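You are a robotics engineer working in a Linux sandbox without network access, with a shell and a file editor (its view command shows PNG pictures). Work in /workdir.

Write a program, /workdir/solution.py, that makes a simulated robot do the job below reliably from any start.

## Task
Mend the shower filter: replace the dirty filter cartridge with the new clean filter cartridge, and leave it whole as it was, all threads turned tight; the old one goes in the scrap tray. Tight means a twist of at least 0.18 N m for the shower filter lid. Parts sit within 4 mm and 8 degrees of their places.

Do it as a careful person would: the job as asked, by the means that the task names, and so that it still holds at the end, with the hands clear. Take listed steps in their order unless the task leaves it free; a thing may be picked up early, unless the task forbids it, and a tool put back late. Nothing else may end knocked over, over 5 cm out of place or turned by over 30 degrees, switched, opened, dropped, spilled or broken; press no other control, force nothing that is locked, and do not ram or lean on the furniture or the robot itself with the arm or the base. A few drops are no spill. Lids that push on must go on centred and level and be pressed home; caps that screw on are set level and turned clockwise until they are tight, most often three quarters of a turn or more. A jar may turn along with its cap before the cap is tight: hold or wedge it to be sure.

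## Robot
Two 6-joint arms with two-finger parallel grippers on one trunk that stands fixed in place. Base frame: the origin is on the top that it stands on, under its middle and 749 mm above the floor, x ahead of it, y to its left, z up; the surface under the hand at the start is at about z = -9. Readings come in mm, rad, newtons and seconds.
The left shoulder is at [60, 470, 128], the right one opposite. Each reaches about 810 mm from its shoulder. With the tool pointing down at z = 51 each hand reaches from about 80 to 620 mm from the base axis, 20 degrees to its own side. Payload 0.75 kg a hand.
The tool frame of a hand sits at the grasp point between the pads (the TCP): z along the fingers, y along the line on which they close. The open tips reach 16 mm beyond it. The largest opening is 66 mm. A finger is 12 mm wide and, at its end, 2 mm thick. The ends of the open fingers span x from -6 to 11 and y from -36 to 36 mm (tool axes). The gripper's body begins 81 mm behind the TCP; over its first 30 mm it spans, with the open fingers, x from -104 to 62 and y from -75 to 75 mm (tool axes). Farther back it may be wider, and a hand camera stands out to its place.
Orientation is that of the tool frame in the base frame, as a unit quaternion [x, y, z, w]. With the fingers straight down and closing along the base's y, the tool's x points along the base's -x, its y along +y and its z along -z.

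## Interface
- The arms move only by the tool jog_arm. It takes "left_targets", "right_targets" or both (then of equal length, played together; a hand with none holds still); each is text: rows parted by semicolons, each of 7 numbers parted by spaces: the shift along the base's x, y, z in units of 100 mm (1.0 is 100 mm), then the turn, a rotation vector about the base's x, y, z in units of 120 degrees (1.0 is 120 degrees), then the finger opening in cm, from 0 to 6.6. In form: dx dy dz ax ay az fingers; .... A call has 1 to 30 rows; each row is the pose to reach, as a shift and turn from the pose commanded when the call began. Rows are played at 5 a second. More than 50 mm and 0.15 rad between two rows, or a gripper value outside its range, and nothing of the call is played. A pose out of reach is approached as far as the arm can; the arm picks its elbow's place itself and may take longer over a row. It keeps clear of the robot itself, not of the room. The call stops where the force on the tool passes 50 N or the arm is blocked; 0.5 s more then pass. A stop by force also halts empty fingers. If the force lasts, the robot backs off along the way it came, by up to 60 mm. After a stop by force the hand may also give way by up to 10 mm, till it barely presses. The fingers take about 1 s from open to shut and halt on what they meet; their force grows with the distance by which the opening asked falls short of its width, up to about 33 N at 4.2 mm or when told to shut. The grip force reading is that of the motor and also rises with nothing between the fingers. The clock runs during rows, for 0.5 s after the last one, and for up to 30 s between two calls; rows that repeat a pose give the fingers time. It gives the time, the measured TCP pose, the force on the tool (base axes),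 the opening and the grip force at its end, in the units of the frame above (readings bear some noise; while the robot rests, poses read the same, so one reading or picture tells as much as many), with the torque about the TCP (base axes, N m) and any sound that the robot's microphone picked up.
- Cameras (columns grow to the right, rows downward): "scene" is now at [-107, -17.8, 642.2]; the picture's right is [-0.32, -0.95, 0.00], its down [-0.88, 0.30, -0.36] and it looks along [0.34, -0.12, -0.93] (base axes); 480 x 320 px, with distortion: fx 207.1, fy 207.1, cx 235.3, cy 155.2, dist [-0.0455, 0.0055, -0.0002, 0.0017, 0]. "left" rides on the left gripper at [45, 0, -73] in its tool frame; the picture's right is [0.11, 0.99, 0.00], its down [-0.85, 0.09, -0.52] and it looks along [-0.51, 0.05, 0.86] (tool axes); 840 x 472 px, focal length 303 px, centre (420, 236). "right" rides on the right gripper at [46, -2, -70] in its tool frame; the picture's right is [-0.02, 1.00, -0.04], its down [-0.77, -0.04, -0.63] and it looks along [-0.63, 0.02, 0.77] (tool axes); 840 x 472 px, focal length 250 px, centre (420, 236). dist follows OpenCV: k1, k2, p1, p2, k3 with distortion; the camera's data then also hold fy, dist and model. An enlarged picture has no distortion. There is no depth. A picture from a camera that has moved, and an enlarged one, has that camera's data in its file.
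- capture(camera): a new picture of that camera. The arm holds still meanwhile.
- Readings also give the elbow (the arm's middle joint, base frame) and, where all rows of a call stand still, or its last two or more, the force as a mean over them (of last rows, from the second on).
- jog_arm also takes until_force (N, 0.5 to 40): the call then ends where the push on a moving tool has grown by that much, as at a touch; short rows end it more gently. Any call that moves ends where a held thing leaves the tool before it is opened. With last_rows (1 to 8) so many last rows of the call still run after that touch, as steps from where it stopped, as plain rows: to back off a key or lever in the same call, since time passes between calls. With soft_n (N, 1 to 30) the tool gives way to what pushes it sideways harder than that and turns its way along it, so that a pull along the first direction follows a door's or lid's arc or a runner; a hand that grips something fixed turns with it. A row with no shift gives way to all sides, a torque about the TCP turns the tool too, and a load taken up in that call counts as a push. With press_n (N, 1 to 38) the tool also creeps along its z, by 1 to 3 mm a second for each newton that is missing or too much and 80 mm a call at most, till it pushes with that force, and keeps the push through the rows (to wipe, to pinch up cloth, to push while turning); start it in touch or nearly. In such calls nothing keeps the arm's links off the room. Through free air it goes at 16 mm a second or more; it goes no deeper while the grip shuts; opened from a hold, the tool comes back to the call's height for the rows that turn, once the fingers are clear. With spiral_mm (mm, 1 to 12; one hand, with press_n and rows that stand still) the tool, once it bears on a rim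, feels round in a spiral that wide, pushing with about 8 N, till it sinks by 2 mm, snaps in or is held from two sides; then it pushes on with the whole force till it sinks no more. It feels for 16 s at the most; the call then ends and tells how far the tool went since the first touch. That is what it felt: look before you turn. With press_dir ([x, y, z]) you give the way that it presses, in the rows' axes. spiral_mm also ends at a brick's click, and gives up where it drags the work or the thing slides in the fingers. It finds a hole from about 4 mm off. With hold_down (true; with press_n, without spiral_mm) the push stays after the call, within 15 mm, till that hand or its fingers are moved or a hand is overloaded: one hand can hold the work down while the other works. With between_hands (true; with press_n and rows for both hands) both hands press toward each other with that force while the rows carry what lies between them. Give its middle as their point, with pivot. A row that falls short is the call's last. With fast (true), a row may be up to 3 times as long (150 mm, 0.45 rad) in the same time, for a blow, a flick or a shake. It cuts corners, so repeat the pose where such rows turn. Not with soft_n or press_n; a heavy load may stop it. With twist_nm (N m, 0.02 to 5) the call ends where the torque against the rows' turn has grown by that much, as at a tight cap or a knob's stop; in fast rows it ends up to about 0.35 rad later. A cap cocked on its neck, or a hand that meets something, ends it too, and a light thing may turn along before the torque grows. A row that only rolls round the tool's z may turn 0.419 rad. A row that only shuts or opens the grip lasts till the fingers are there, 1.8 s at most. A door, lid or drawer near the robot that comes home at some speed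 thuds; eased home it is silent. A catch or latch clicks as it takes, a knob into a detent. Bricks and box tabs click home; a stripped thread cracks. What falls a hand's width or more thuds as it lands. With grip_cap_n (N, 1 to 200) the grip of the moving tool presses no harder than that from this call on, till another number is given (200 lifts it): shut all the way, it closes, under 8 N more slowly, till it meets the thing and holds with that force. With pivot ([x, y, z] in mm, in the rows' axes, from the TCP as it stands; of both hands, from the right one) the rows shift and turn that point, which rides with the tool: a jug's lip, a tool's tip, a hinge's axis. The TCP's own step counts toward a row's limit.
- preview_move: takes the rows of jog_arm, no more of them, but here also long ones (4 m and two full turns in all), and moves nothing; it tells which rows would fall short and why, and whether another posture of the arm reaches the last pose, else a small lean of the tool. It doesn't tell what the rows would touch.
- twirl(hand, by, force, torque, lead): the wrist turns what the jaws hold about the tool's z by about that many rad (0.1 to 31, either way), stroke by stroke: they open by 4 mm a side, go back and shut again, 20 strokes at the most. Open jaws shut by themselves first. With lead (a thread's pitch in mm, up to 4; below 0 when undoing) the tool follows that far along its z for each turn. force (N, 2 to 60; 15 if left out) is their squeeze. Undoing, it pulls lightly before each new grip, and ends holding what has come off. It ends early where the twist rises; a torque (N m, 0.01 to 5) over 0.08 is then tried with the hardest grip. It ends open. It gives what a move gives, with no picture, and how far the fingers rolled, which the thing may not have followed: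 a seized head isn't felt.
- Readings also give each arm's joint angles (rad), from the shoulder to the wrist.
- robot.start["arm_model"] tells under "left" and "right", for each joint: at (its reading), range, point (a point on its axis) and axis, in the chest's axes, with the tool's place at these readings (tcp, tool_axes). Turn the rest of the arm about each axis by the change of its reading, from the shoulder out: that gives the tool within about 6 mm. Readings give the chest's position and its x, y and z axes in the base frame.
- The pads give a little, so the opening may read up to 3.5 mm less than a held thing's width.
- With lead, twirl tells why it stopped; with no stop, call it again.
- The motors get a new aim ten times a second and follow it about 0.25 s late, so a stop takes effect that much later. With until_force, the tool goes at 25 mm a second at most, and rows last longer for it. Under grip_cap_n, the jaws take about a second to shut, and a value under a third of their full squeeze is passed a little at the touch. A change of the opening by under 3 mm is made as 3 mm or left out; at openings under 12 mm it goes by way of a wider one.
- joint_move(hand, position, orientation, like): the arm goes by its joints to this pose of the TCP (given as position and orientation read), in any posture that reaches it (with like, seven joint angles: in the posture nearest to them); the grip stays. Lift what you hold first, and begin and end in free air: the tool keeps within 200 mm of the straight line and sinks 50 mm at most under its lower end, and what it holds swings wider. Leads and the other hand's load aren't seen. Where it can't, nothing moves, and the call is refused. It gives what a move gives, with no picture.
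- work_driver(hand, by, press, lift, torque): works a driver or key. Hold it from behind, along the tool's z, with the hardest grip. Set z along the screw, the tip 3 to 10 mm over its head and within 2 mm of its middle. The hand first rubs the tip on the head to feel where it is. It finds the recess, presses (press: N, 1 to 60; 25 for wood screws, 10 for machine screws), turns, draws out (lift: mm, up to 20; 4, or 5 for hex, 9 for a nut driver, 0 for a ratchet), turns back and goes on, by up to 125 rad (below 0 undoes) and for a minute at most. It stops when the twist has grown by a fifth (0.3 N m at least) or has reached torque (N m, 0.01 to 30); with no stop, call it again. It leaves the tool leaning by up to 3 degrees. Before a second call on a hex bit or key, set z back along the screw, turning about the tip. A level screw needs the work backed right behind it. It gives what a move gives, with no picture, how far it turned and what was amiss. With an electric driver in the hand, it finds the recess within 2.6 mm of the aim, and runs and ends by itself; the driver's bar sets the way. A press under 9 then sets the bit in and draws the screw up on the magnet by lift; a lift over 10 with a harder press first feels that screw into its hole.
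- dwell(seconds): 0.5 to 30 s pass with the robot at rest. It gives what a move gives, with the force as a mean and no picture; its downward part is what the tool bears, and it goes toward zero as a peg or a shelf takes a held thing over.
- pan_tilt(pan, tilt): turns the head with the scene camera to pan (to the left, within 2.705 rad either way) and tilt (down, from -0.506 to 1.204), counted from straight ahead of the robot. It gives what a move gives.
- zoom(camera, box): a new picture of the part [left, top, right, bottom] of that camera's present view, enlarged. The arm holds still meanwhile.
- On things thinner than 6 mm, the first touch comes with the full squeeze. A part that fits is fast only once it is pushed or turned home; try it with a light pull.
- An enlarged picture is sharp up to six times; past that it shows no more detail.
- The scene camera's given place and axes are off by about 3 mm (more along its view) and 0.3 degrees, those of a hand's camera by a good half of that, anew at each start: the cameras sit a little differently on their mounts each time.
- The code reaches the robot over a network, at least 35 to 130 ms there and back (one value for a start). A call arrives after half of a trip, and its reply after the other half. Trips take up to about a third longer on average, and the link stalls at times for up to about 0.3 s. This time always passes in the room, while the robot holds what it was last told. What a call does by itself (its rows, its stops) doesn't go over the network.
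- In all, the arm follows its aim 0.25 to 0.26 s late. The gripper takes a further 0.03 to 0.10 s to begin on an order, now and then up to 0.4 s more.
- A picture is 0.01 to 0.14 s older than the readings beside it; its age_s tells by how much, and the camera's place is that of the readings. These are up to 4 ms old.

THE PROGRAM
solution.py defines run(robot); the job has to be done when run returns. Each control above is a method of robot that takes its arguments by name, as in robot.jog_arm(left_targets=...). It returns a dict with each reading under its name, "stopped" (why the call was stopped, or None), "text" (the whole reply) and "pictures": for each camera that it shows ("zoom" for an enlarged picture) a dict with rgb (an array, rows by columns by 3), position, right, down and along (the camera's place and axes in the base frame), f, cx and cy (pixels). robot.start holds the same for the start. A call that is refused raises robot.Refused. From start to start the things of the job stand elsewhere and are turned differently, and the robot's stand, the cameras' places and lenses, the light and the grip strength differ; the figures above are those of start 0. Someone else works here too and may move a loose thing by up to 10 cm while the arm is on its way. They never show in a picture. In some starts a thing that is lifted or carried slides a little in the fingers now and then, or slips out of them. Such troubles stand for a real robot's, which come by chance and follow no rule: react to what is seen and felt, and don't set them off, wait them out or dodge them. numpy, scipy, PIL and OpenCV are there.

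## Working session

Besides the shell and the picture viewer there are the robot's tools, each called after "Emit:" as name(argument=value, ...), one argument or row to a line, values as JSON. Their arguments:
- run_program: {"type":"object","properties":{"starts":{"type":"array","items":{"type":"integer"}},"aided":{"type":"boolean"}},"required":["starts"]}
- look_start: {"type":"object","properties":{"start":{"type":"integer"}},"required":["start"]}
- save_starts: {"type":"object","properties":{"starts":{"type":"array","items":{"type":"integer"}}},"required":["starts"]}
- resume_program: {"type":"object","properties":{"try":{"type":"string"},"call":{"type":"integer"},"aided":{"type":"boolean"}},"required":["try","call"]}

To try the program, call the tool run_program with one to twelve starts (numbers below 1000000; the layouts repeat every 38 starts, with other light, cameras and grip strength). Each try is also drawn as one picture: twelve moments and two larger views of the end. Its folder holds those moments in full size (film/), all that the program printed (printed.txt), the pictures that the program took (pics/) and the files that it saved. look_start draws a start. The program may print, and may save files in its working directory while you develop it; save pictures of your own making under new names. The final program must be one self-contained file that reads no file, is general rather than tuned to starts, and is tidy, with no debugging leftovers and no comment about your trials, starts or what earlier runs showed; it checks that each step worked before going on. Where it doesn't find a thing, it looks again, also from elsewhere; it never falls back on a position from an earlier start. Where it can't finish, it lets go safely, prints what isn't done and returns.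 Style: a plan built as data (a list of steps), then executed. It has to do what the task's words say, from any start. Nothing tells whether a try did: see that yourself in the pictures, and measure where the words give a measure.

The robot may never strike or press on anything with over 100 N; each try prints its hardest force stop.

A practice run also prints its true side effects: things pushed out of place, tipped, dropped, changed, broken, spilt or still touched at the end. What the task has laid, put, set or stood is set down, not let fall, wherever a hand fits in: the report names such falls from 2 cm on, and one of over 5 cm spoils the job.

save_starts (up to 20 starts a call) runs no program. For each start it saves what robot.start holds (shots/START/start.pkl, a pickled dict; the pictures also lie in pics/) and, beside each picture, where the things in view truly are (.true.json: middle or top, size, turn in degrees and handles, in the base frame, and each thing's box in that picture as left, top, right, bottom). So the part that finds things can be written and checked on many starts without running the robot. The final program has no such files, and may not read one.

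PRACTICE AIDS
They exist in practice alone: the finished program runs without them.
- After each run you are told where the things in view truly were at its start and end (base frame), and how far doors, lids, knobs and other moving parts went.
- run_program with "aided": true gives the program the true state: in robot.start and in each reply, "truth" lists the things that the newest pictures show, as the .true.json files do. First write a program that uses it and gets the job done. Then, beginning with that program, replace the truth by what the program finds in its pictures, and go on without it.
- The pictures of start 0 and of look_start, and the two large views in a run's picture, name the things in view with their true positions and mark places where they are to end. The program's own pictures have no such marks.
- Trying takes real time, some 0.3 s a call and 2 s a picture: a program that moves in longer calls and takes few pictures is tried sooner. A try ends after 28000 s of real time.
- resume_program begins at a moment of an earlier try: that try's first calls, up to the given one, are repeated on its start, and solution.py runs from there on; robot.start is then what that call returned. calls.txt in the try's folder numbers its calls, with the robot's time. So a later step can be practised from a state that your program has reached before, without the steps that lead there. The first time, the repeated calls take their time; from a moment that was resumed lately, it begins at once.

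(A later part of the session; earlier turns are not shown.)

View /workdir/dev/v.png

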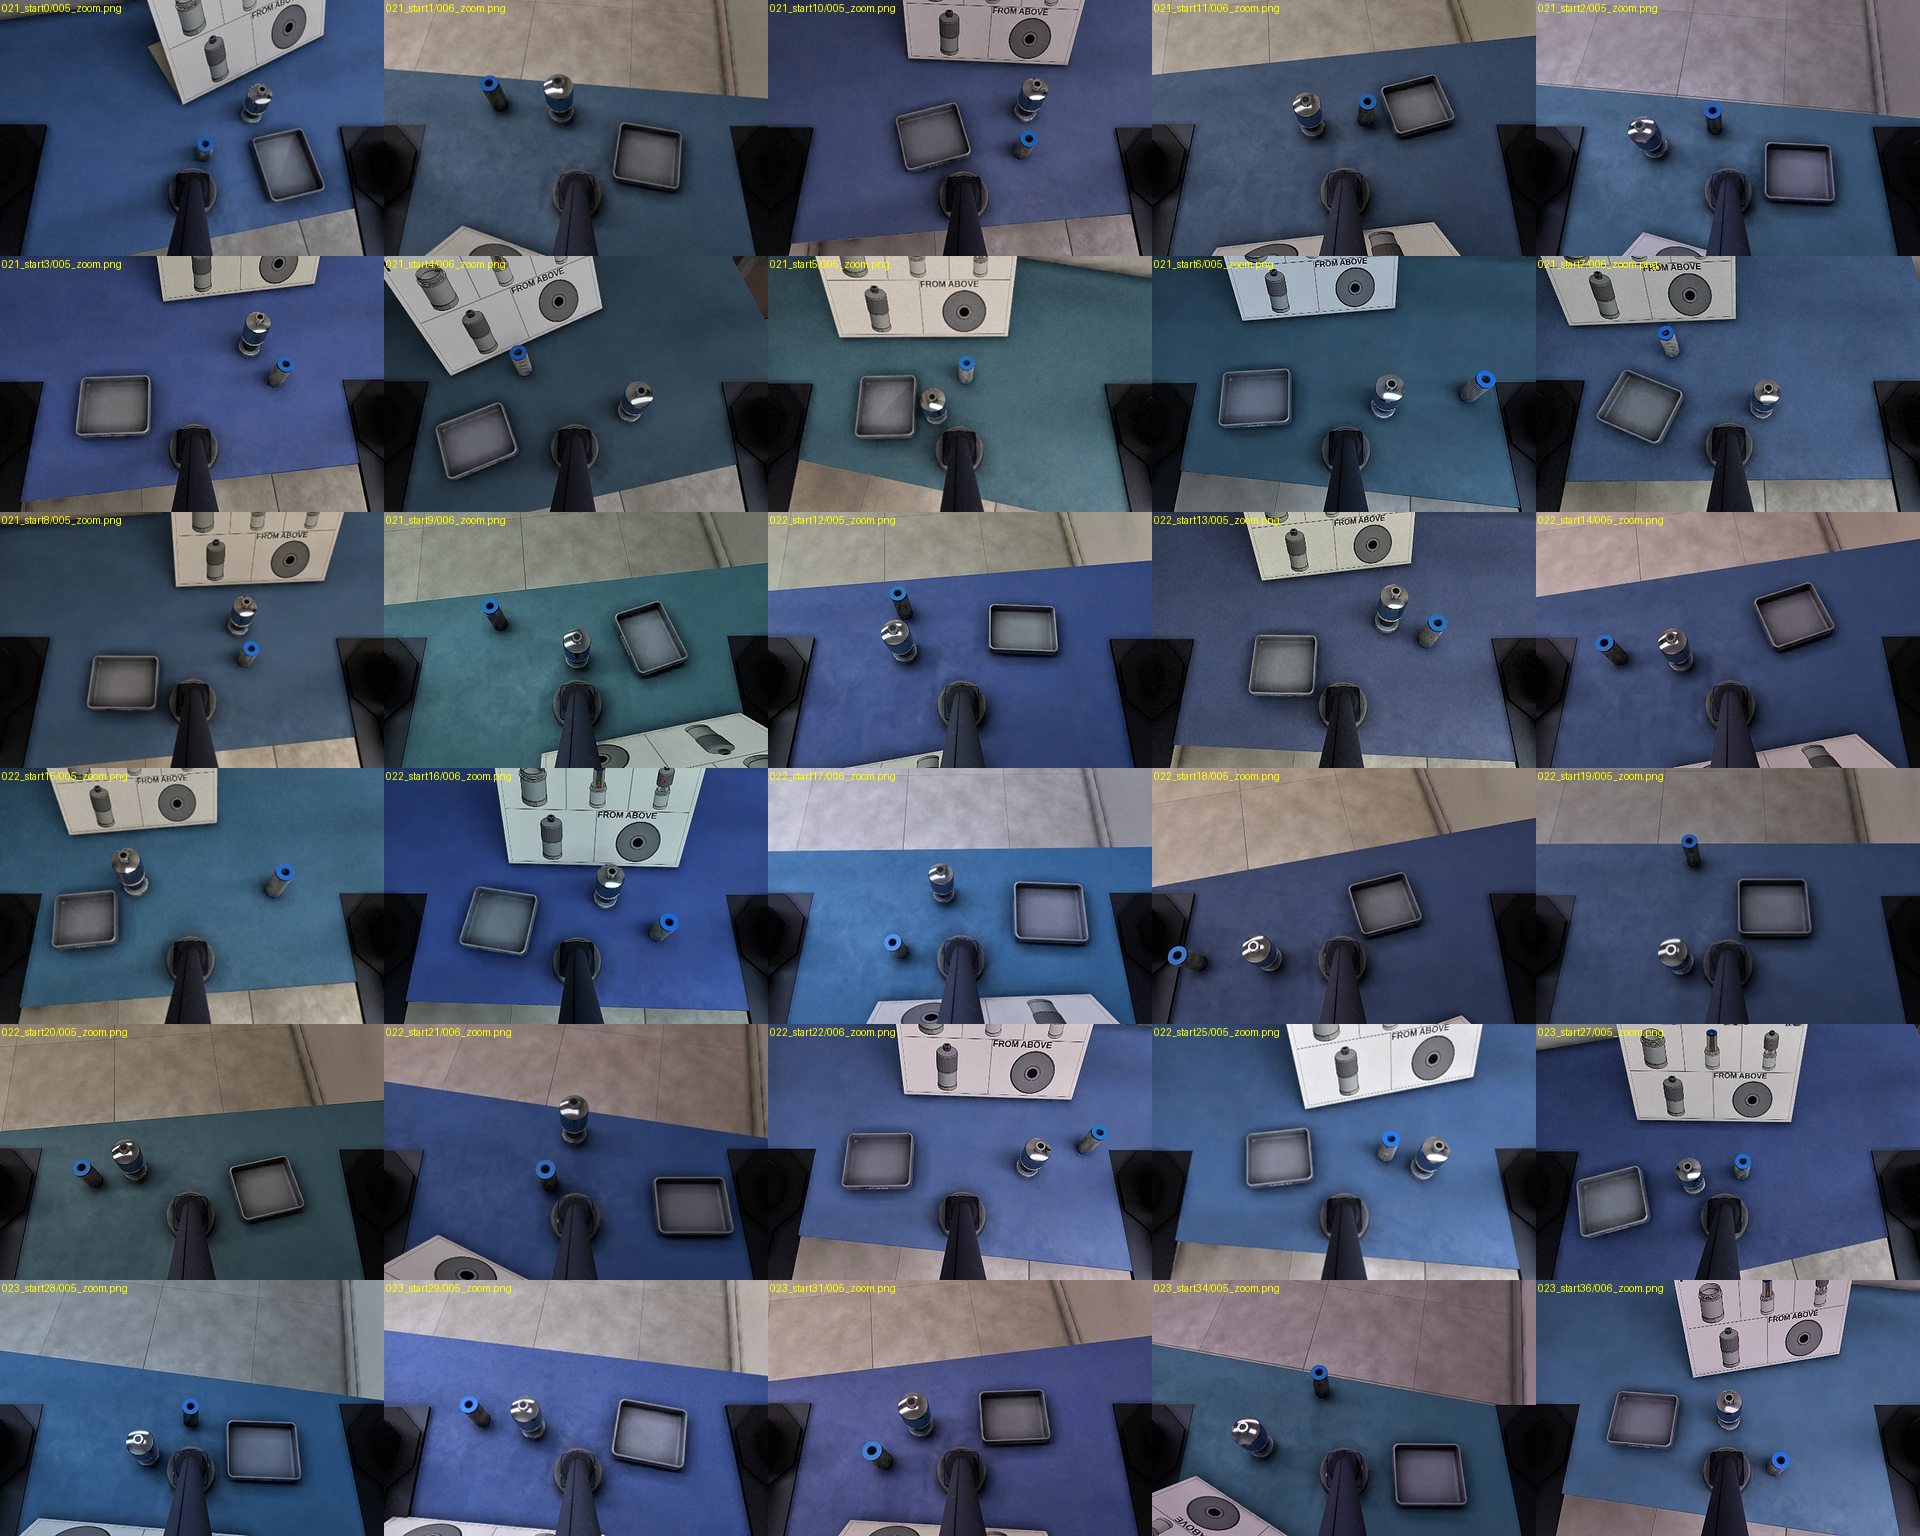

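```bash
cd /workdir && ls && ls src dev && wc -l src/* dev/*.py && cat src/a_kin.py src/b_parts.py
```

```text
dev
pics
runs
shots
solution.py
src
start0
dev:
base.py
carve.py
ctl.py
ctl2.py
ctl3.py
ctl4.py
exp1.py
exp2.py
exp3.py
exp4.py
exp5.py
exp6.py
fitk.py
fitk2.py
kin.py
leaf.py
lib.py
m0.png
m12.png
m24.png
m36.png
mont.py
spy.py
t1.py
t2.py
t_008_zoom.png
t_048_right.png
t_091_left.png
t_143_left.png
tab.py
tex1.py
v.png

src:
a_kin.py
b_parts.py
c_view.py
d_calib.py
e_arm.py
  157 src/a_kin.py
  104 src/b_parts.py
  127 src/c_view.py
  107 src/d_calib.py
  164 src/e_arm.py
   54 dev/base.py
   27 dev/carve.py
   21 dev/ctl.py
   38 dev/ctl2.py
   52 dev/ctl3.py
   16 dev/ctl4.py
   40 dev/exp1.py
   24 dev/exp2.py
   42 dev/exp3.py
   27 dev/exp4.py
   15 dev/exp5.py
   15 dev/exp6.py
   31 dev/fitk.py
   33 dev/fitk2.py
   19 dev/kin.py
   72 dev/leaf.py
   31 dev/lib.py
   12 dev/mont.py
   58 dev/spy.py
   20 dev/t1.py
   19 dev/t2.py
   18 dev/tab.py
   29 dev/tex1.py
 1372 total
import itertools
import math
from dataclasses import dataclass, field, replace

import cv2
import numpy as np
from scipy.optimize import least_squares
from scipy.spatial.transform import Rotation

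UP = np.array([0.0, 0.0, 1.0])
SIDES = ("left", "right")


# ---------------------------------------------------------------- geometry

def unit(v):
    return v / (np.linalg.norm(v, axis=-1, keepdims=True) + 1e-12)


def length(v):
    return float(np.linalg.norm(v))


def wrap(angle):
    return (angle + math.pi) % (2 * math.pi) - math.pi


def heading(angle):
    return np.array([math.cos(angle), math.sin(angle), 0.0])


def turn(vector):
    return Rotation.from_rotvec(vector).as_matrix()


def turn_vector(matrix):
    return Rotation.from_matrix(matrix).as_rotvec()


def degrees_between(a, b):
    return math.degrees(math.atan2(length(np.cross(a, b)), a @ b))


def turn_onto(a, b):
    """The smallest rotation that takes direction a to direction b."""
    return turn(unit(np.cross(a, b)) * math.radians(degrees_between(a, b)))


def across(axis):
    """Two unit vectors square to the axis and to each other."""
    first = unit(np.cross(axis, np.eye(3)[np.argmin(np.abs(axis))]))
    return first, np.cross(axis, first)


def about(index, angle):
    c, s = math.cos(angle), math.sin(angle)
    i, j = (index + 1) % 3, (index + 2) % 3
    matrix = np.eye(3)
    matrix[i, i], matrix[j, j], matrix[i, j], matrix[j, i] = c, c, -s, s
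    return matrix


@dataclass(frozen=True, eq=False)
class Pose:
    p: np.ndarray
    R: np.ndarray

    def __matmul__(self, other):
        return Pose(self.p + self.R @ other.p, self.R @ other.R)

    def inverse(self):
        return Pose(-self.p @ self.R, self.R.T)

    def apply(self, points):
        return self.p + points @ self.R.T

    def shifted(self, by):
        return Pose(self.p + by, self.R)

    def backed(self, distance):
        return self.shifted(-distance * self.R[:, 2])

    def turned(self, matrix, pivot):
        return Pose(pivot + matrix @ (self.p - pivot), matrix @ self.R)

    def toward(self, other, share):
        spin = turn_vector(other.R @ self.R.T)
        return Pose(self.p + share * (other.p - self.p), turn(share * spin) @ self.R)

    def gap(self, other):
        """Distance (mm) and angle (rad) to another pose."""
        return length(other.p - self.p), length(turn_vector(other.R @ self.R.T))


# -------------------------------------------------------------- kinematics

SHOULDER = {"left": np.array([60.0, 470.0, 128.0]), "right": np.array([60.0, -470.0, 128.0])}
LINKS = np.array([[0, 0, 0], [0, 0, 0], [59.55, 0, 300], [200, 0, 0], [100, 0, 0], [0, 0, 0]])
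JOINT_AXES = (2, 1, 1, 0, 1, 0)
JOINT_ZERO = np.array([0, 0, math.pi / 2, 0, 0, 0])
JOINT_LOW = np.array([-2.9, -1.7, 0.35, -2.9, -1.72, -2.9])
JOINT_HIGH = np.array([2.9, 1.14, 2.95, 2.9, 2.12, 2.9])
UPPER_ARM, FOREARM, HAND = length(LINKS[2]), 300.0, 199.75
WRIST_TO_TOOL = np.array([[0.0, 0, 1], [0, 1, 0], [-1, 0, 0]])


def tool_axes(azimuth, pitch):
    """Fingers along the azimuth (rad), pitched down (degrees), closing on a level line."""
    return about(2, azimuth) @ about(1, math.radians(pitch)) @ WRIST_TO_TOOL


def bearing(side, point):
    return math.atan2(point[1] - SHOULDER[side][1], point[0] - SHOULDER[side][0])


def link_frames(side, joints):
    """The frames of the six links and, last, of the tool."""
    frames, frame = [], Pose(SHOULDER[side], np.eye(3))
    for link, axis, angle in zip(LINKS, JOINT_AXES, joints - JOINT_ZERO):
        frame = frame @ Pose(link, about(axis, angle))
        frames.append(frame)
    return frames + [frame @ Pose(np.array([HAND, 0, 0]), WRIST_TO_TOOL)]


def forward(side, joints):
    return link_frames(side, joints)[-1]


def jacobian(side, joints):
    """How the tool shifts and turns with each joint."""
    frames = link_frames(side, joints)
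    axes = np.array([frame.R[:, i] for frame, i in zip(frames, JOINT_AXES)])
    return np.c_[np.cross(axes, frames[6].p - np.array([frame.p for frame in frames[:6]])), axes].T


def inverse(side, pose, near=None):
    """Elbow-up joint angles for a tool pose, with the wrist nearest to `near`; None if out of reach."""
    wrist = pose.p - HAND * pose.R[:, 2] - SHOULDER[side]
    span = length(wrist)
    if not 120 < span < UPPER_ARM + FOREARM - 4:
        return None
    waist = math.atan2(wrist[1], wrist[0])
    rise = math.asin(wrist[2] / span)
    upper = rise + math.acos((UPPER_ARM ** 2 + span ** 2 - FOREARM ** 2) / (2 * UPPER_ARM * span))
    dip = math.acos((FOREARM ** 2 + span ** 2 - UPPER_ARM ** 2) / (2 * FOREARM * span)) - rise
    shoulder = math.atan2(LINKS[2, 2], LINKS[2, 0]) - upper
    rest = (about(2, waist) @ about(1, dip)).T @ pose.R @ WRIST_TO_TOOL.T
    wanted = 0.0 if near is None else near[3]
    roll = math.atan2(rest[1, 0], -rest[2, 0]) if rest[0, 0] < 0.99999 else wanted
    if abs(wrap(roll - wanted)) > math.pi / 2:
        roll = wrap(roll + math.pi)
    rest = about(0, roll).T @ rest
    joints = np.array([waist, shoulder, dip - shoulder + math.pi / 2, roll,
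                       math.atan2(-rest[2, 0], rest[0, 0]), math.atan2(-rest[1, 2], rest[1, 1])])
    return joints if np.all(joints > JOINT_LOW) and np.all(joints < JOINT_HIGH) else None


# --------------------------------------------------------------- the parts
# Proportions in mm at scale 1; the scale itself is measured at run time.

CARTRIDGE_R, CARTRIDGE_H, CAP_H = 18.5, 95.0, 4.8
HOUSING_R, HOUSING_H, WALL_R, FLOOR_H = 28.0, 78.0, 26.8, 14.0
COLLAR_LOW, LID_SEAT = 62.2, 66.4
LID_R, LID_H, NIPPLE_R, NIPPLE_H = 28.5, 70.0, 10.0, 13.0


@dataclass(frozen=True)
class Shape:
    """A round part, described by the edges that it shows."""
    profile: tuple      # (height, radius) of what is opaque
    circles: tuple      # (radius, height)
    walls: tuple        # (radius, from, to)
    loose_above: float = math.inf   # what lies above this height may stand a little higher

    @property
    def height(self):
        return self.profile[-1][0]

    @property
    def radius(self):
        return max(r for _, r in self.profile)

    def under(self, other, z, loose=False):
        """This shape with another one standing on it at height z."""
        return Shape(self.profile + tuple((h + z, r) for h, r in other.profile),
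                     self.circles + tuple((r, h + z) for r, h in other.circles if h > 1),
                     self.walls + tuple((r, a + z, b + z) for r, a, b in other.walls),
                     z + 1 if loose else math.inf)


CARTRIDGE = Shape(
    ((0, CARTRIDGE_R), (CARTRIDGE_H, CARTRIDGE_R)),
    ((CARTRIDGE_R, 0.4), (CARTRIDGE_R, CAP_H), (CARTRIDGE_R, CARTRIDGE_H - CAP_H),
     (CARTRIDGE_R, CARTRIDGE_H - 0.4), (9.0, CARTRIDGE_H), (9.0, 0.0)),
    ((18.1, CAP_H, CARTRIDGE_H - CAP_H),))
LID = Shape(
    ((0, LID_R), (47.0, LID_R), (52.0, 26.8), (LID_H - NIPPLE_H, NIPPLE_R), (LID_H, NIPPLE_R)),
    ((LID_R, 0.4), (LID_R, 47.0), (26.8, 52.0), (9.6, LID_H), (6.0, LID_H)),
    ((LID_R, 1.0, 47.0), (NIPPLE_R, LID_H - NIPPLE_H, LID_H)))
BOWL = Shape(
    ((0, HOUSING_R), (FLOOR_H, HOUSING_R), (FLOOR_H, CARTRIDGE_R), (COLLAR_LOW, CARTRIDGE_R),
     (COLLAR_LOW, HOUSING_R), (LID_SEAT, HOUSING_R)),
    ((HOUSING_R, 0.5), (HOUSING_R, FLOOR_H - 0.4), (CARTRIDGE_R, FLOOR_H + 0.2),
     (HOUSING_R, COLLAR_LOW), (HOUSING_R, LID_SEAT - 0.3)),
    ((HOUSING_R, 1.0, FLOOR_H), (18.1, FLOOR_H + CAP_H, COLLAR_LOW)))
FILTER = BOWL.under(LID, LID_SEAT, loose=True)


@dataclass(frozen=True, eq=False)
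class Body:
    """A shape at a place: the middle of its foot, and its axis."""
    shape: Shape
    foot: np.ndarray
    axis: np.ndarray
    scale: float
    play: float = 0.0   # how far its loose upper part stands high

    def at(self, height):
        return self.foot + self.axis * height * self.scale

    @property
    def middle(self):
        return self.at(self.shape.height / 2)

    @property
    def top(self):
        return self.at(self.shape.height) + self.play * self.axis

    @property
    def radius(self):
        return self.shape.radius * self.scale

    def moved(self, pose):
        return replace(self, foot=pose.apply(self.foot), axis=pose.R @ self.axis)

    def outline(self, eye, spacing=2.0):
        """Points on the edges that show from the eye, their directions, and which of them are loose."""
        shape = self.shape
        frame = np.array([*across(self.axis), self.axis])
        eye = frame @ (eye - self.foot) / self.scale
        points, tangents = [], []
        for r, z in shape.circles:
            a = np.linspace(0, 2 * math.pi, int(2 * math.pi * max(r, 12) / spacing), endpoint=False)
            points.append(np.c_[r * np.cos(a), r * np.sin(a), np.full(len(a), z)])
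            tangents.append(np.c_[-np.sin(a), np.cos(a), np.zeros(len(a))])
        for (r, low, high), sign in itertools.product(shape.walls, (-1, 1)):
            if length(eye[:2]) > 1.1 * r:
                a = math.atan2(eye[1], eye[0]) + sign * math.acos(r / length(eye[:2]))
                foreshortened = length(eye[:2]) / length(eye - UP * low)
                z = np.arange(low + 1, high, spacing / foreshortened)
                points.append(r * heading(a) + np.outer(z, UP))
                tangents.append(np.tile(UP, (len(z), 1)))
        points, tangents = np.vstack(points), np.vstack(tangents)
        sight = points[:, None] + unit(eye - points)[:, None] * np.geomspace(0.25, 140, 50)[:, None]
        solid = np.interp(sight[..., 2], *zip(*shape.profile), left=0, right=0)
        shows = ~(np.hypot(sight[..., 0], sight[..., 1]) < solid - 0.7).any(1)
        loose = points[shows, 2] > shape.loose_above
        placed = self.foot + self.scale * points[shows] @ frame + np.outer(loose * self.play, self.axis)
        return placed, tangents[shows] @ frame, loose
```

```bash
cd /workdir && cat src/c_view.py src/d_calib.py
```

```text
# ------------------------------------------------------------------ vision

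def sample(image, pixels):
    """The image at pixel positions (rows by columns by 2); zero outside it."""
    return cv2.remap(image, np.clip(pixels, -9, 9999).astype(np.float32), None, cv2.INTER_LINEAR)


@dataclass
class Fit:
    """A body fitted to a picture, in the camera's frame."""
    body: Body
    weight: np.ndarray  # whitens an error in (middle, axis)
    quality: float      # share of its outline that lies on edges
    play_sd: float


class View:
    """An undistorted picture. Points and bodies are given in its camera's frame."""

    def __init__(self, picture, camera, joints=None):
        self.rgb = picture["rgb"].astype(np.float32)
        self.f = picture["f"]
        self.centre = np.array([picture["cx"], picture["cy"]])
        self.size = np.array(self.rgb.shape[1::-1])
        self.camera, self.joints = camera, joints
        self.read_pose = Pose(np.array(picture["position"], float), Rotation.from_matrix(
            np.column_stack([picture[k] for k in ("right", "down", "along")])).as_matrix())
        smooth = cv2.GaussianBlur(self.rgb, (0, 0), 1.0)
        self.dx = cv2.Sobel(smooth, -1, 1, 0, scale=0.125)
        self.dy = cv2.Sobel(smooth, -1, 0, 1, scale=0.125)
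        self.grain = 1.0 + 2.5 * float(np.median(np.sqrt((self.dx ** 2 + self.dy ** 2).sum(2))))
        self.open = np.ones(self.rgb.shape[:2], np.float32)

    def pixels(self, points):
        return self.centre + self.f * points[..., :2] / np.maximum(points[..., 2:], 1.0)

    def rays(self, pixels):
        flat = (np.asarray(pixels, float) - self.centre) / self.f
        return np.concatenate([flat, np.ones_like(flat[..., :1])], -1)

    def trace(self, points, tangents):
        """Pixel positions and normals of edge points."""
        pixels = self.pixels(points)
        along = unit(self.pixels(points + 0.1 * tangents) - pixels)
        return pixels, along[..., ::-1] * [1, -1]

    def edge_field(self, blur):
        """Edge directions as doubled angles, of length near 1 on any clear edge."""
        xx, yy, xy = (self.dx ** 2).sum(2), (self.dy ** 2).sum(2), (self.dx * self.dy).sum(2)
        energy = xx + yy
        norm = 0.5 * (energy + cv2.GaussianBlur(energy, (0, 0), 2.0)) + self.grain ** 2
        return cv2.GaussianBlur(np.dstack([xx - yy, 2 * xy]) * (self.open / norm)[..., None], (0, 0), blur)

    @staticmethod
    def agreement(edges, pixels, normals):
        """How well each row of outline pixels lies along the edge field."""
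        doubled = np.stack([normals[..., 0] ** 2 - normals[..., 1] ** 2,
                            2 * normals[..., 0] * normals[..., 1]], -1)
        return (sample(edges, pixels) * doubled).sum(-1).mean(-1)

    def search(self, body, reach):
        """The body moved, by up to `reach` mm, to where its outline suits the picture best."""
        per_mm = self.f / body.middle[2]
        step = max(1.0, 0.5 * per_mm, reach * per_mm / 45)
        edges = self.edge_field(max(1.0, 0.8 * step))
        line = np.arange(-reach * per_mm, reach * per_mm + step, step)
        shifts = np.stack(np.meshgrid(line, line), -1).reshape(-1, 2)
        shifts = shifts[np.hypot(*shifts.T) <= reach * per_mm + step]
        sight, best = unit(body.middle), (-math.inf, body)
        stretch = min(0.08, 0.6 * reach / length(body.middle))
        for far, roll in itertools.product((0, -stretch, stretch) if stretch > 0.02 else (0,),
                                           (0, -0.06, 0.06) if stretch > 0.05 else (0,)):
            tried = body.moved(Pose(far * body.middle, turn(roll * sight)))
            pixels, normals = self.trace(*tried.outline(np.zeros(3), 3.0)[:2])
            scores = self.agreement(edges, pixels + shifts[:, None], normals)
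            if scores.max() > best[0]:
                aim = unit(self.rays(self.pixels(tried.middle) + shifts[scores.argmax()]))
                best = scores.max(), tried.moved(Pose(np.zeros(3), turn_onto(sight, aim)))
        return best[1]

    def nearest_edges(self, pixels, normals, reach):
        """For each outline pixel: the offset to the edge along its normal, and that edge's clarity."""
        offsets = np.arange(-math.ceil(2 * reach) - 2, math.ceil(2 * reach) + 3) * 0.5
        probes = pixels[:, None] + normals[:, None] * offsets[:, None]
        dx, dy = sample(self.dx, probes), sample(self.dy, probes)
        nx, ny = normals[:, None, :1], normals[:, None, 1:]
        slope = np.linalg.norm(dx * nx + dy * ny, axis=2)
        askew = np.linalg.norm(dx * ny - dy * nx, axis=2)[:, 1:-1]
        before, here, after = slope[:, :-2], slope[:, 1:-1], slope[:, 2:]
        peak = (here >= before) & (here > after) & (here > 1.5 * askew)
        merit = peak * here / (here + 3 * self.grain) * np.exp(-(offsets[1:-1] / reach) ** 2)
        pick = np.arange(len(pixels)), merit.argmax(1)
        bend = np.minimum(before[pick] - 2 * here[pick] + after[pick], -1e-6)
        found = offsets[1:-1][pick[1]] + 0.25 * np.clip((before[pick] - after[pick]) / bend, -1, 1)
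        return found, peak[pick] * here[pick] ** 2 / (here[pick] ** 2 + self.grain ** 2)

    def fit(self, body, lean_sd=5.0):
        """Draw the body's outline onto the edges near it; None if too little of it is in sight."""
        first = body
        px = max(1.0, 0.3 * self.f / length(body.middle))
        prior = 1 / np.array([25, 25, 25, math.radians(lean_sd), math.radians(lean_sd), 1.5]) ** 2
        for reach in px * np.array([7, 7, 5, 4, 3, 2.5, 2, 2, 2]):
            points, tangents, loose = body.outline(np.zeros(3))
            pixels, normals = self.trace(points, tangents)
            in_sight = (sample(self.open, pixels[None])[0] > 0.99) & (points[:, 2] > 10)
            if in_sight.sum() < 40:
                return None
            miss, clarity = self.nearest_edges(pixels, normals, reach)
            trust = in_sight * clarity / (1 + (miss / (0.4 * reach)) ** 2) / (1.5 * px) ** 2
            pull = np.c_[self.f * normals, -((pixels - self.centre) * normals).sum(1)] / points[:, 2:]
            leans = np.array(across(body.axis))
            jacobian = np.c_[pull, np.cross(points - body.middle, pull) @ np.cross(body.axis, leans).T,
                             loose * (pull @ body.axis)]
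            information = jacobian.T @ (jacobian * trust[:, None])
            drift = np.r_[body.middle - first.middle, leans @ (body.axis - first.axis), body.play - first.play]
            step = np.linalg.solve(information + np.diag(prior), jacobian.T @ (trust * miss) - prior * drift)
            axis = unit(body.axis + step[3:5] @ leans)
            foot = body.middle + step[:3] - axis * body.scale * body.shape.height / 2
            body = replace(body, foot=foot, axis=axis, play=body.play + step[5])
        spread = np.linalg.inv(information + np.diag(prior * [1, 1, 1, 0, 0, 1] + [0, 0, 0, 9, 9, 0]))
        floor = np.diag([0.3, 0.3, 0.3, 0.007, 0.007]) ** 2
        floor[:3, :3] += np.outer(body.middle, body.middle) * 0.006 ** 2
        whiten = np.linalg.inv(np.linalg.cholesky(spread[:5, :5] + floor))
        quality = (clarity * (np.abs(miss) < 1.2 * px))[in_sight].sum() / max(in_sight.sum(), 0.4 * len(points))
        return Fit(body, np.c_[whiten[:, :3], whiten[:, 3:] @ leans], float(quality), math.sqrt(spread[5, 5]))


# ------------------------------------------------------------- calibration

@dataclass
class Sighting:
    """A part seen standing upright, its foot `raised` above the table (at scale 1)."""
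    camera: str
    joints: np.ndarray
    read_pose: Pose
    fit: Fit
    site: int
    raised: float


class Calibration:
    """One estimate, from all sightings, of the arms' and cameras' errors, the table's height,
    the parts' scale and the sites where parts stand or stood."""

    TABLE, SCALE = 0, 1
    MOUNT = {"scene": slice(2, 8), "left": slice(8, 14), "right": slice(14, 20)}
    OFFSETS = {"left": slice(20, 26), "right": slice(29, 35)}
    SHIFT = {"left": slice(26, 29), "right": slice(35, 38)}

    def __init__(self):
        arm = [*np.radians([1.2, 0.4, 0.4, 3.5, 2.5, 3.0]), 7, 7, 4]
        hand_camera = [0.9, 0.9, 1.6, 0.003, 0.003, 0.003]
        self.sd = np.array([6, 0.1, 2, 2, 3.5, 0.005, 0.005, 0.005] + 2 * hand_camera + 2 * arm)
        self.prior = np.r_[-5.0, 1.0, np.zeros(36)]
        self.x = self.prior.copy()
        self.spread = np.diag(self.sd ** 2)
        self.sightings = []

    @property
    def table(self):
        return float(self.x[self.TABLE])

    @property
    def scale(self):
        return float(self.x[self.SCALE])

    def new_site(self, point):
        self.prior, self.x = np.r_[self.prior, point[:2]], np.r_[self.x, point[:2]]
        self.sd = np.r_[self.sd, 60, 60]
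        self.spread = np.pad(self.spread, (0, 2)) + np.diag(np.r_[np.zeros(len(self.x) - 2), 3600, 3600])
        return len(self.x) - 2

    def standing(self, shape, site, raised=0.0):
        return Body(shape, np.r_[self.x[site:site + 2], self.table + raised * self.scale], UP, self.scale)

    def correction(self, side, joints):
        """What takes a hand's pose as read to its true pose."""
        true = forward(side, joints + self.x[self.OFFSETS[side]]).shifted(self.x[self.SHIFT[side]])
        return true @ forward(side, joints).inverse()

    def camera_pose(self, seen):
        mount = self.x[self.MOUNT[seen.camera]]
        pose = seen.read_pose @ Pose(mount[:3], turn(mount[3:]))
        return pose if seen.camera == "scene" else self.correction(seen.camera, seen.joints) @ pose

    def predict(self, seen, body):
        """A body's middle and axis in a camera's frame, and their slopes along the estimate."""
        camera = self.camera_pose(seen)
        middle, axis = (body.middle - camera.p) @ camera.R, body.axis @ camera.R
        slopes = np.zeros((6, len(self.x)))
        slopes[:, self.MOUNT[seen.camera]] = -np.block([
            [np.eye(3), np.cross(np.eye(3), middle).T], [np.zeros((3, 3)), np.cross(np.eye(3), axis).T]])
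        if seen.camera != "scene":
            frames = link_frames(seen.camera, seen.joints + self.x[self.OFFSETS[seen.camera]])
            axes = np.array([f.R[:, i] for f, i in zip(frames, JOINT_AXES)])
            levers = body.middle - np.array([f.p for f in frames[:6]])
            slopes[:, self.OFFSETS[seen.camera]] = -np.c_[np.cross(axes, levers) @ camera.R,
                                                          np.cross(axes, body.axis) @ camera.R].T
            slopes[:3, self.SHIFT[seen.camera]] = -camera.R.T
        return np.r_[middle, axis], slopes, camera

    def doubt(self, seen, body):
        """How far (mm) the body may appear from where it is expected in that camera."""
        slopes = self.predict(seen, body)[1][:3]
        return math.sqrt(np.linalg.eigvalsh(slopes @ self.spread @ slopes.T)[-1])

    def residual(self, sighting):
        found = sighting.fit.body
        body = self.standing(found.shape, sighting.site, sighting.raised)
        value, slopes, camera = self.predict(sighting, body)
        slopes[:3, [sighting.site, sighting.site + 1, self.TABLE]] = camera.R.T
        slopes[:3, self.SCALE] = camera.R[2] * (sighting.raised + found.shape.height / 2) - value[:3] / self.scale
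        value[:3] *= found.scale / self.scale
        return sighting.fit.weight @ (value - np.r_[found.middle, found.axis]), sighting.fit.weight @ slopes

    def surprise(self, sighting):
        """How many standard deviations a new sighting lies from the estimate."""
        miss, slopes = self.residual(sighting)
        return math.sqrt(miss @ np.linalg.solve(np.eye(5) + slopes @ self.spread @ slopes.T, miss))

    def add(self, sighting):
        self.sightings.append(sighting)
        for tolerance in (1e3, 12, 6, 3, 3, 3):
            information = np.diag(self.sd ** -2.0)
            gradient = (self.x - self.prior) / self.sd ** 2
            for seen in self.sightings:
                miss, slopes = self.residual(seen)
                trust = 1 / (1 + miss @ miss / tolerance ** 2)
                information += trust * slopes.T @ slopes
                gradient += trust * slopes.T @ miss
            self.spread = np.linalg.inv(information)
            self.x = self.x - self.spread @ gradient
```

```bash
cd /workdir && cat src/e_arm.py dev/spy.py dev/lib.py
```

```text
# ---------------------------------------------------------------- the arms

WIDE_OPEN = 66.0
PAD = np.array([2.5, 0.0, 6.0])         # middle of the finger pads, in the tool frame
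FINGER_TIP = 16.0
POSE_WEIGHT = np.array([1, 1, 1, 200, 200, 200.0])
DEAD_BAND = np.radians([0.22, 0.38, 0.28, 0, 0, 0])


class Trouble(Exception):
    """A step did not work out."""


def sag(joints):
    """How far gravity draws the soft joints from their aims."""
    frames = link_frames("right", np.r_[0, joints[1:]])
    upper, fore = (frames[2].p - frames[1].p)[0] / 300, (frames[4].p - frames[2].p)[0] / 300
    hand = frames[6].R[:, 2]
    moment = np.cross(hand, -UP)
    return np.radians([0, 0.5 * upper + 0.31 * fore + 0.06 * hand[0], 0.79 * fore + 0.16 * hand[0],
                       0.75 * moment @ frames[3].R[:, 0], 0.1 * moment @ frames[4].R[:, 1], 0])


class Arm:
    """One arm, moved by true (calibrated) poses."""

    def __init__(self, rig, side):
        self.rig, self.side = rig, side
        self.opening = WIDE_OPEN
        self.slack = np.zeros(6)        # where each joint's aim stands within its friction
        self.aim = self.led(self.read_pose, self.joints, -sag(self.joints))     # the pose last commanded

    def read(self, name):
        return np.array(self.rig.readings[f"{self.side}_{name}"], float)

    @property
    def joints(self):
        angles = self.read("joint angles")[[0, 1, 3, 4, 5, 6]]
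        return angles * [-1, 1, 1, -1, 1, -1] if self.side == "left" else angles

    @property
    def read_pose(self):
        return Pose(self.read("position"), forward(self.side, self.joints).R)

    @property
    def pose(self):
        return self.rig.calibration.correction(self.side, self.joints) @ self.read_pose

    @property
    def width(self):
        return float(self.read("gripper_width"))

    def led(self, pose, joints, lead):
        """The pose with its joints put forward by `lead`."""
        return forward(self.side, joints + lead) @ forward(self.side, joints).inverse() @ pose

    def joint_steps(self, joints, start, end):
        """The small joint changes that take one pose to another."""
        slopes = jacobian(self.side, joints) * POSE_WEIGHT[:, None]
        miss = np.r_[end.p - start.p, turn_vector(end.R @ start.R.T)] * POSE_WEIGHT
        return np.linalg.solve(slopes.T @ slopes + 100 * np.eye(6), slopes.T @ miss)

    def play(self, aims, **options):
        """Command these poses, one a row."""
        before = self.joints
        rows = [(*(aim.p - self.aim.p) / 100, *np.degrees(turn_vector(aim.R @ self.aim.R.T)) / 120,
                 self.opening / 10) for aim in aims]
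        text = ";".join(" ".join(f"{v:.6f}" for v in row) for row in rows)
        reply = self.rig.call("jog_arm", **{f"{self.side}_targets": text}, **options)
        moved = self.joints - before
        self.slack = np.where(np.abs(moved) > 0.003, DEAD_BAND * np.sign(moved), self.slack)
        self.aim = aims[-1]
        return reply

    def follow(self, poses, rest=1, **options):
        """Go through true poses, one a row, taking up each joint's friction where it turns back."""
        calibration = self.rig.calibration
        joints, slack, previous, aims = self.joints, self.slack, self.read_pose, []
        bias = self.joint_steps(joints, previous, self.aim) + sag(joints) - slack
        for pose in poses:
            for _ in range(2):
                wanted = calibration.correction(self.side, joints).inverse() @ pose
                solved = inverse(self.side, wanted, joints)
                joints = joints if solved is None else solved
            slack = np.clip(slack + 2.5 * self.joint_steps(joints, previous, wanted), -DEAD_BAND, DEAD_BAND)
            aims.append(self.led(wanted, joints, bias + slack - sag(joints)))
            previous = wanted
        aims += aims[-1:] * rest
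        for first in range(0, len(aims), 30):
            self.slack = slack
            reply = self.play(aims[first:first + 30], **options)
            if reply["stopped"]:
                break
        return reply

    def line(self, goal, step=20.0, **options):
        start = self.pose
        distance, angle = start.gap(goal)
        count = max(1, math.ceil(distance / step), math.ceil(angle / 0.1))
        return self.follow([start.toward(goal, (i + 1) / count) for i in range(count)], **options)

    def settle(self, goal, within=1.0, tries=7):
        """Creep onto a nearby pose; tells whether the hand got there."""
        for attempt in range(tries + 1):
            distance, angle = self.pose.gap(goal)
            if distance < within * (1 + 0.1 * attempt) and angle < 0.008 * max(1.0, within):
                return True
            if attempt < tries:
                self.line(goal)
        return False

    def push(self, shift, roll=0.0, step=5.0, roll_step=0.4, **options):
        """Shift the aim and roll it about its own axis, whatever the hand does."""
        count = max(1, math.ceil(length(shift) / step), math.ceil(abs(roll) / roll_step))
        return self.play([Pose(self.aim.p + share * shift, self.aim.R @ about(2, share * roll))
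                          for share in np.arange(1, count + 1) / count], **options)

    def fingers(self, opening, **options):
        self.opening = float(np.clip(opening, 0, WIDE_OPEN))
        return self.play([self.aim] * 3, **options)


class Rig:
    """The robot, its newest readings and its calibration."""

    def __init__(self, robot):
        self.robot, self.readings = robot, robot.start
        self.calibration = Calibration()
        self.arms = {side: Arm(self, side) for side in SIDES}
        self.lenses = {name: View(picture, name) for name, picture in robot.start["pictures"].items()}
        self.mounts = {side: self.arms[side].read_pose.inverse() @ self.lenses[side].read_pose for side in SIDES}

    def call(self, control, **arguments):
        reply = getattr(self.robot, control)(**arguments)
        if "left_position" in reply:
            self.readings = reply
        return reply

    def lens(self, camera):
        """The camera's full view as it stands now (its picture is an old one)."""
        lens = self.lenses[camera]
        if camera != "scene":
            lens.joints, lens.read_pose = self.arms[camera].joints, self.arms[camera].read_pose @ self.mounts[camera]
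        return lens

    def picture(self, camera, points=None, margin=0.0):
        """A new picture, enlarged on these points and `margin` mm around them."""
        lens = self.lens(camera)
        low, high = np.zeros(2), lens.size
        if points is not None:
            seen = self.calibration.camera_pose(lens).inverse().apply(np.atleast_2d(points))
            pixels, border = lens.pixels(seen), margin * lens.f / np.maximum(seen[:, 2:], 30)
            low, high = np.clip([(pixels - border).min(0), (pixels + border).max(0)], 0, lens.size)
            finest = 1 / 6 if camera == "scene" else lens.f / max(seen[:, 2].mean(), 30) / 3.5
            half = lens.size / 2 * min(1.0, max(finest, 1 / 6, *((high - low) / lens.size)))
            middle = np.clip((low + high) / 2, half, lens.size - half)
            low, high = middle - half, middle + half
        if camera != "scene" and high[0] - low[0] > 0.9 * lens.size[0]:
            picture = self.call("capture", camera=camera)["pictures"][camera]
        else:
            picture = self.call("zoom", camera=camera, box=[int(v) for v in (*low, *high)])["pictures"]["zoom"]
        return View(picture, camera, lens.joints)



import builtins, pickle, traceback
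np.set_printoptions(precision=2,suppress=True,linewidth=200)
_out=open('out.txt','w')
def dprint(*a): builtins.print(*a,file=_out,flush=True)
class Spy:
    def __init__(s,robot):
        s.r=robot; s.start=robot.start; s.Refused=robot.Refused; s.log=[]; s.last=robot.start; s.T={}; s.shown={}
        s.note(robot.start)
    def note(s,r):
        for t in r.get('truth',[]):
            if 'centre' in t: s.T[t['name'].replace('shower filter ','').split()[0]]=t
        o=''
        for k,t in s.T.items():
            v='%d,%d,%d y%d t%d'%(*t['centre'],t['yaw'],t['tilt'])
            if s.shown.get(k)!=v: s.shown[k]=v; o+=f' | {k[:5]} {v}'
        return o
    def __getattr__(s,name):
        def f(**k):
            r=getattr(s.r,name)(**k)
            if 't' in r: s.last=r
            s.log.append((name,k,r,{a:b for a,b in s.last.items() if a!='pictures'}))
            o=f'{len(s.log)} {name[:5]} '+' '.join(f'{a}={np.round(b,2) if isinstance(b,(float,list)) else b}' for a,b in k.items() if 'targets' not in a and a!='box')
            for h in ('left','right'):
                if h+'_targets' in k or k.get('hand')==h:
                    if h+'_targets' in k:
                        rows=k[h+'_targets'].split(';'); w=np.array(rows[-1].split(),float); o+=' %s n%d d(%.1f %.1f %.1f) r%.0f'%(h[0].upper(),len(rows),*w[:3]*100,np.linalg.norm(w[3:6])*120)
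                    if 't' in r: o+=' -> (%.1f %.1f %.1f) q6 %.2f F(%.0f %.0f %.0f) Tz %.2f w%.1f g%.0f'%(*r[h+'_position'],r[h+'_joint angles'][6],*r[h+'_ft_force'],r[h+'_wrist_torque'][2],r[h+'_gripper_width'],r[h+'_grip_force'])
            ex={a:b for a,b in r.items() if a not in s.KEYS and 'allow' not in a and 'mean' not in a and 'times' not in a and not a.startswith(('left_','right_'))}
            if r['stopped']: o+=f' STOP {r["stopped"]}'
            if ex: o+=f' {ex}'
            dprint(o+s.note(r))
            return r
        return f
    KEYS={'stopped','text','t','chest position','chest axes','head pan, tilt','pictures','truth','taken','arm_model'}
    def save(s): pickle.dump((s.start,s.log),open('log.pkl','wb'))

def keep(obj,rig):
    r=rig.robot; rig.robot=None
    import types
    def flat(o,seen):
        if isinstance(o,(list,tuple)) and not hasattr(o,'_fields'): return ('L',type(o).__name__,[flat(x,seen) for x in o])
        if isinstance(o,dict): return ('D',{k:flat(v,seen) for k,v in o.items()})
        if hasattr(o,'__dict__') and type(o).__name__ in globals():
            if id(o) in seen: return ('R',id(o))
            seen[id(o)]=o; return ('O',type(o).__name__,id(o),{k:flat(v,seen) for k,v in o.__dict__.items()})
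        return ('V',o)
    pickle.dump(flat(obj,{}),open('state.pkl','wb')); rig.robot=r
def restore(path):
    def build(f,seen):
        if f[0]=='L': return (list if f[1]=='list' else tuple)([build(x,seen) for x in f[2]])
        if f[0]=='D': return {k:build(v,seen) for k,v in f[1].items()}
        if f[0]=='R': return seen[f[1]]
        if f[0]=='O':
            o=object.__new__(globals()[f[1]]); seen[f[2]]=o
            o.__dict__.update({k:build(v,seen) for k,v in f[3].items()}); return o
        return f[1]
    return build(pickle.load(open(path,'rb')),{})
import glob,pickle,json,sys
for _f in sorted(glob.glob('/workdir/src/[a-y]_*.py')): exec(compile(open(_f).read(),_f,'exec'))
np.set_printoptions(precision=2,suppress=True,linewidth=200)
def load(run): return pickle.load(open(f'/workdir/runs/{run}/log.pkl','rb'))
def truths(st,log=()):
    T={}
    for r in [st]+[l[2] for l in log]:
        for t in r.get('truth',[]):
            if 'centre' in t: T.setdefault(t['name'].replace('shower filter ','').split()[0],t)
    return T
def draw(view,bodies,size=400,text=''):
    pts=[view.pixels(b.outline(np.zeros(3))[0]) for b in bodies]
    P=np.clip(np.vstack(pts),0,view.size); c=(P.min(0)+P.max(0))/2; h=max(20,(P.max(0)-P.min(0)).max()*.6); k=size/2/h
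    M=np.array([[k,0,size/2-k*c[0]],[0,k,size/2-k*c[1]]])
    im=cv2.warpAffine((255*(view.rgb[...,::-1]/255)**.7).astype(np.uint8),M,(size,size),flags=cv2.INTER_CUBIC)
    for p,col in zip(pts[::-1],((0,255,0),(0,0,255),(0,255,255))):
        for u,v in p@M[:,:2].T+M[:,2]:
            if 0<=u<size-1 and 0<=v<size-1: im[int(round(v)),int(round(u))]=col
    cv2.putText(im,text,(2,14),0,.45,(0,255,255),1)
    return im
def sheet(ims,cols,out='/workdir/dev/v.png'):
    ims=list(ims); ims+= [np.zeros_like(ims[0])]*(-len(ims)%cols)
    cv2.imwrite(out,np.vstack([np.hstack(ims[i:i+cols]) for i in range(0,len(ims),cols)]))
def getq(l,h):
    if h=='scene': return None
    q=np.array(l[h+'_joint angles'])[[0,1,3,4,5,6]]
    return q*[-1,1,1,-1,1,-1] if h=='left' else q
def showcal(c):
    sd=np.sqrt(np.diag(c.spread))
    print('table %.2f+-%.2f scale %.4f+-%.4f'%(c.table,sd[0],c.scale,sd[1]),'sites',c.x[38:],'scene',c.x[2:5],np.degrees(c.x[5:8]))
    for h in SIDES: print(h,np.degrees(c.x[c.OFFSETS[h]]),'+-',np.degrees(sd[c.OFFSETS[h]]),c.x[c.SHIFT[h]],'cam',c.x[c.MOUNT[h]][:3])
```

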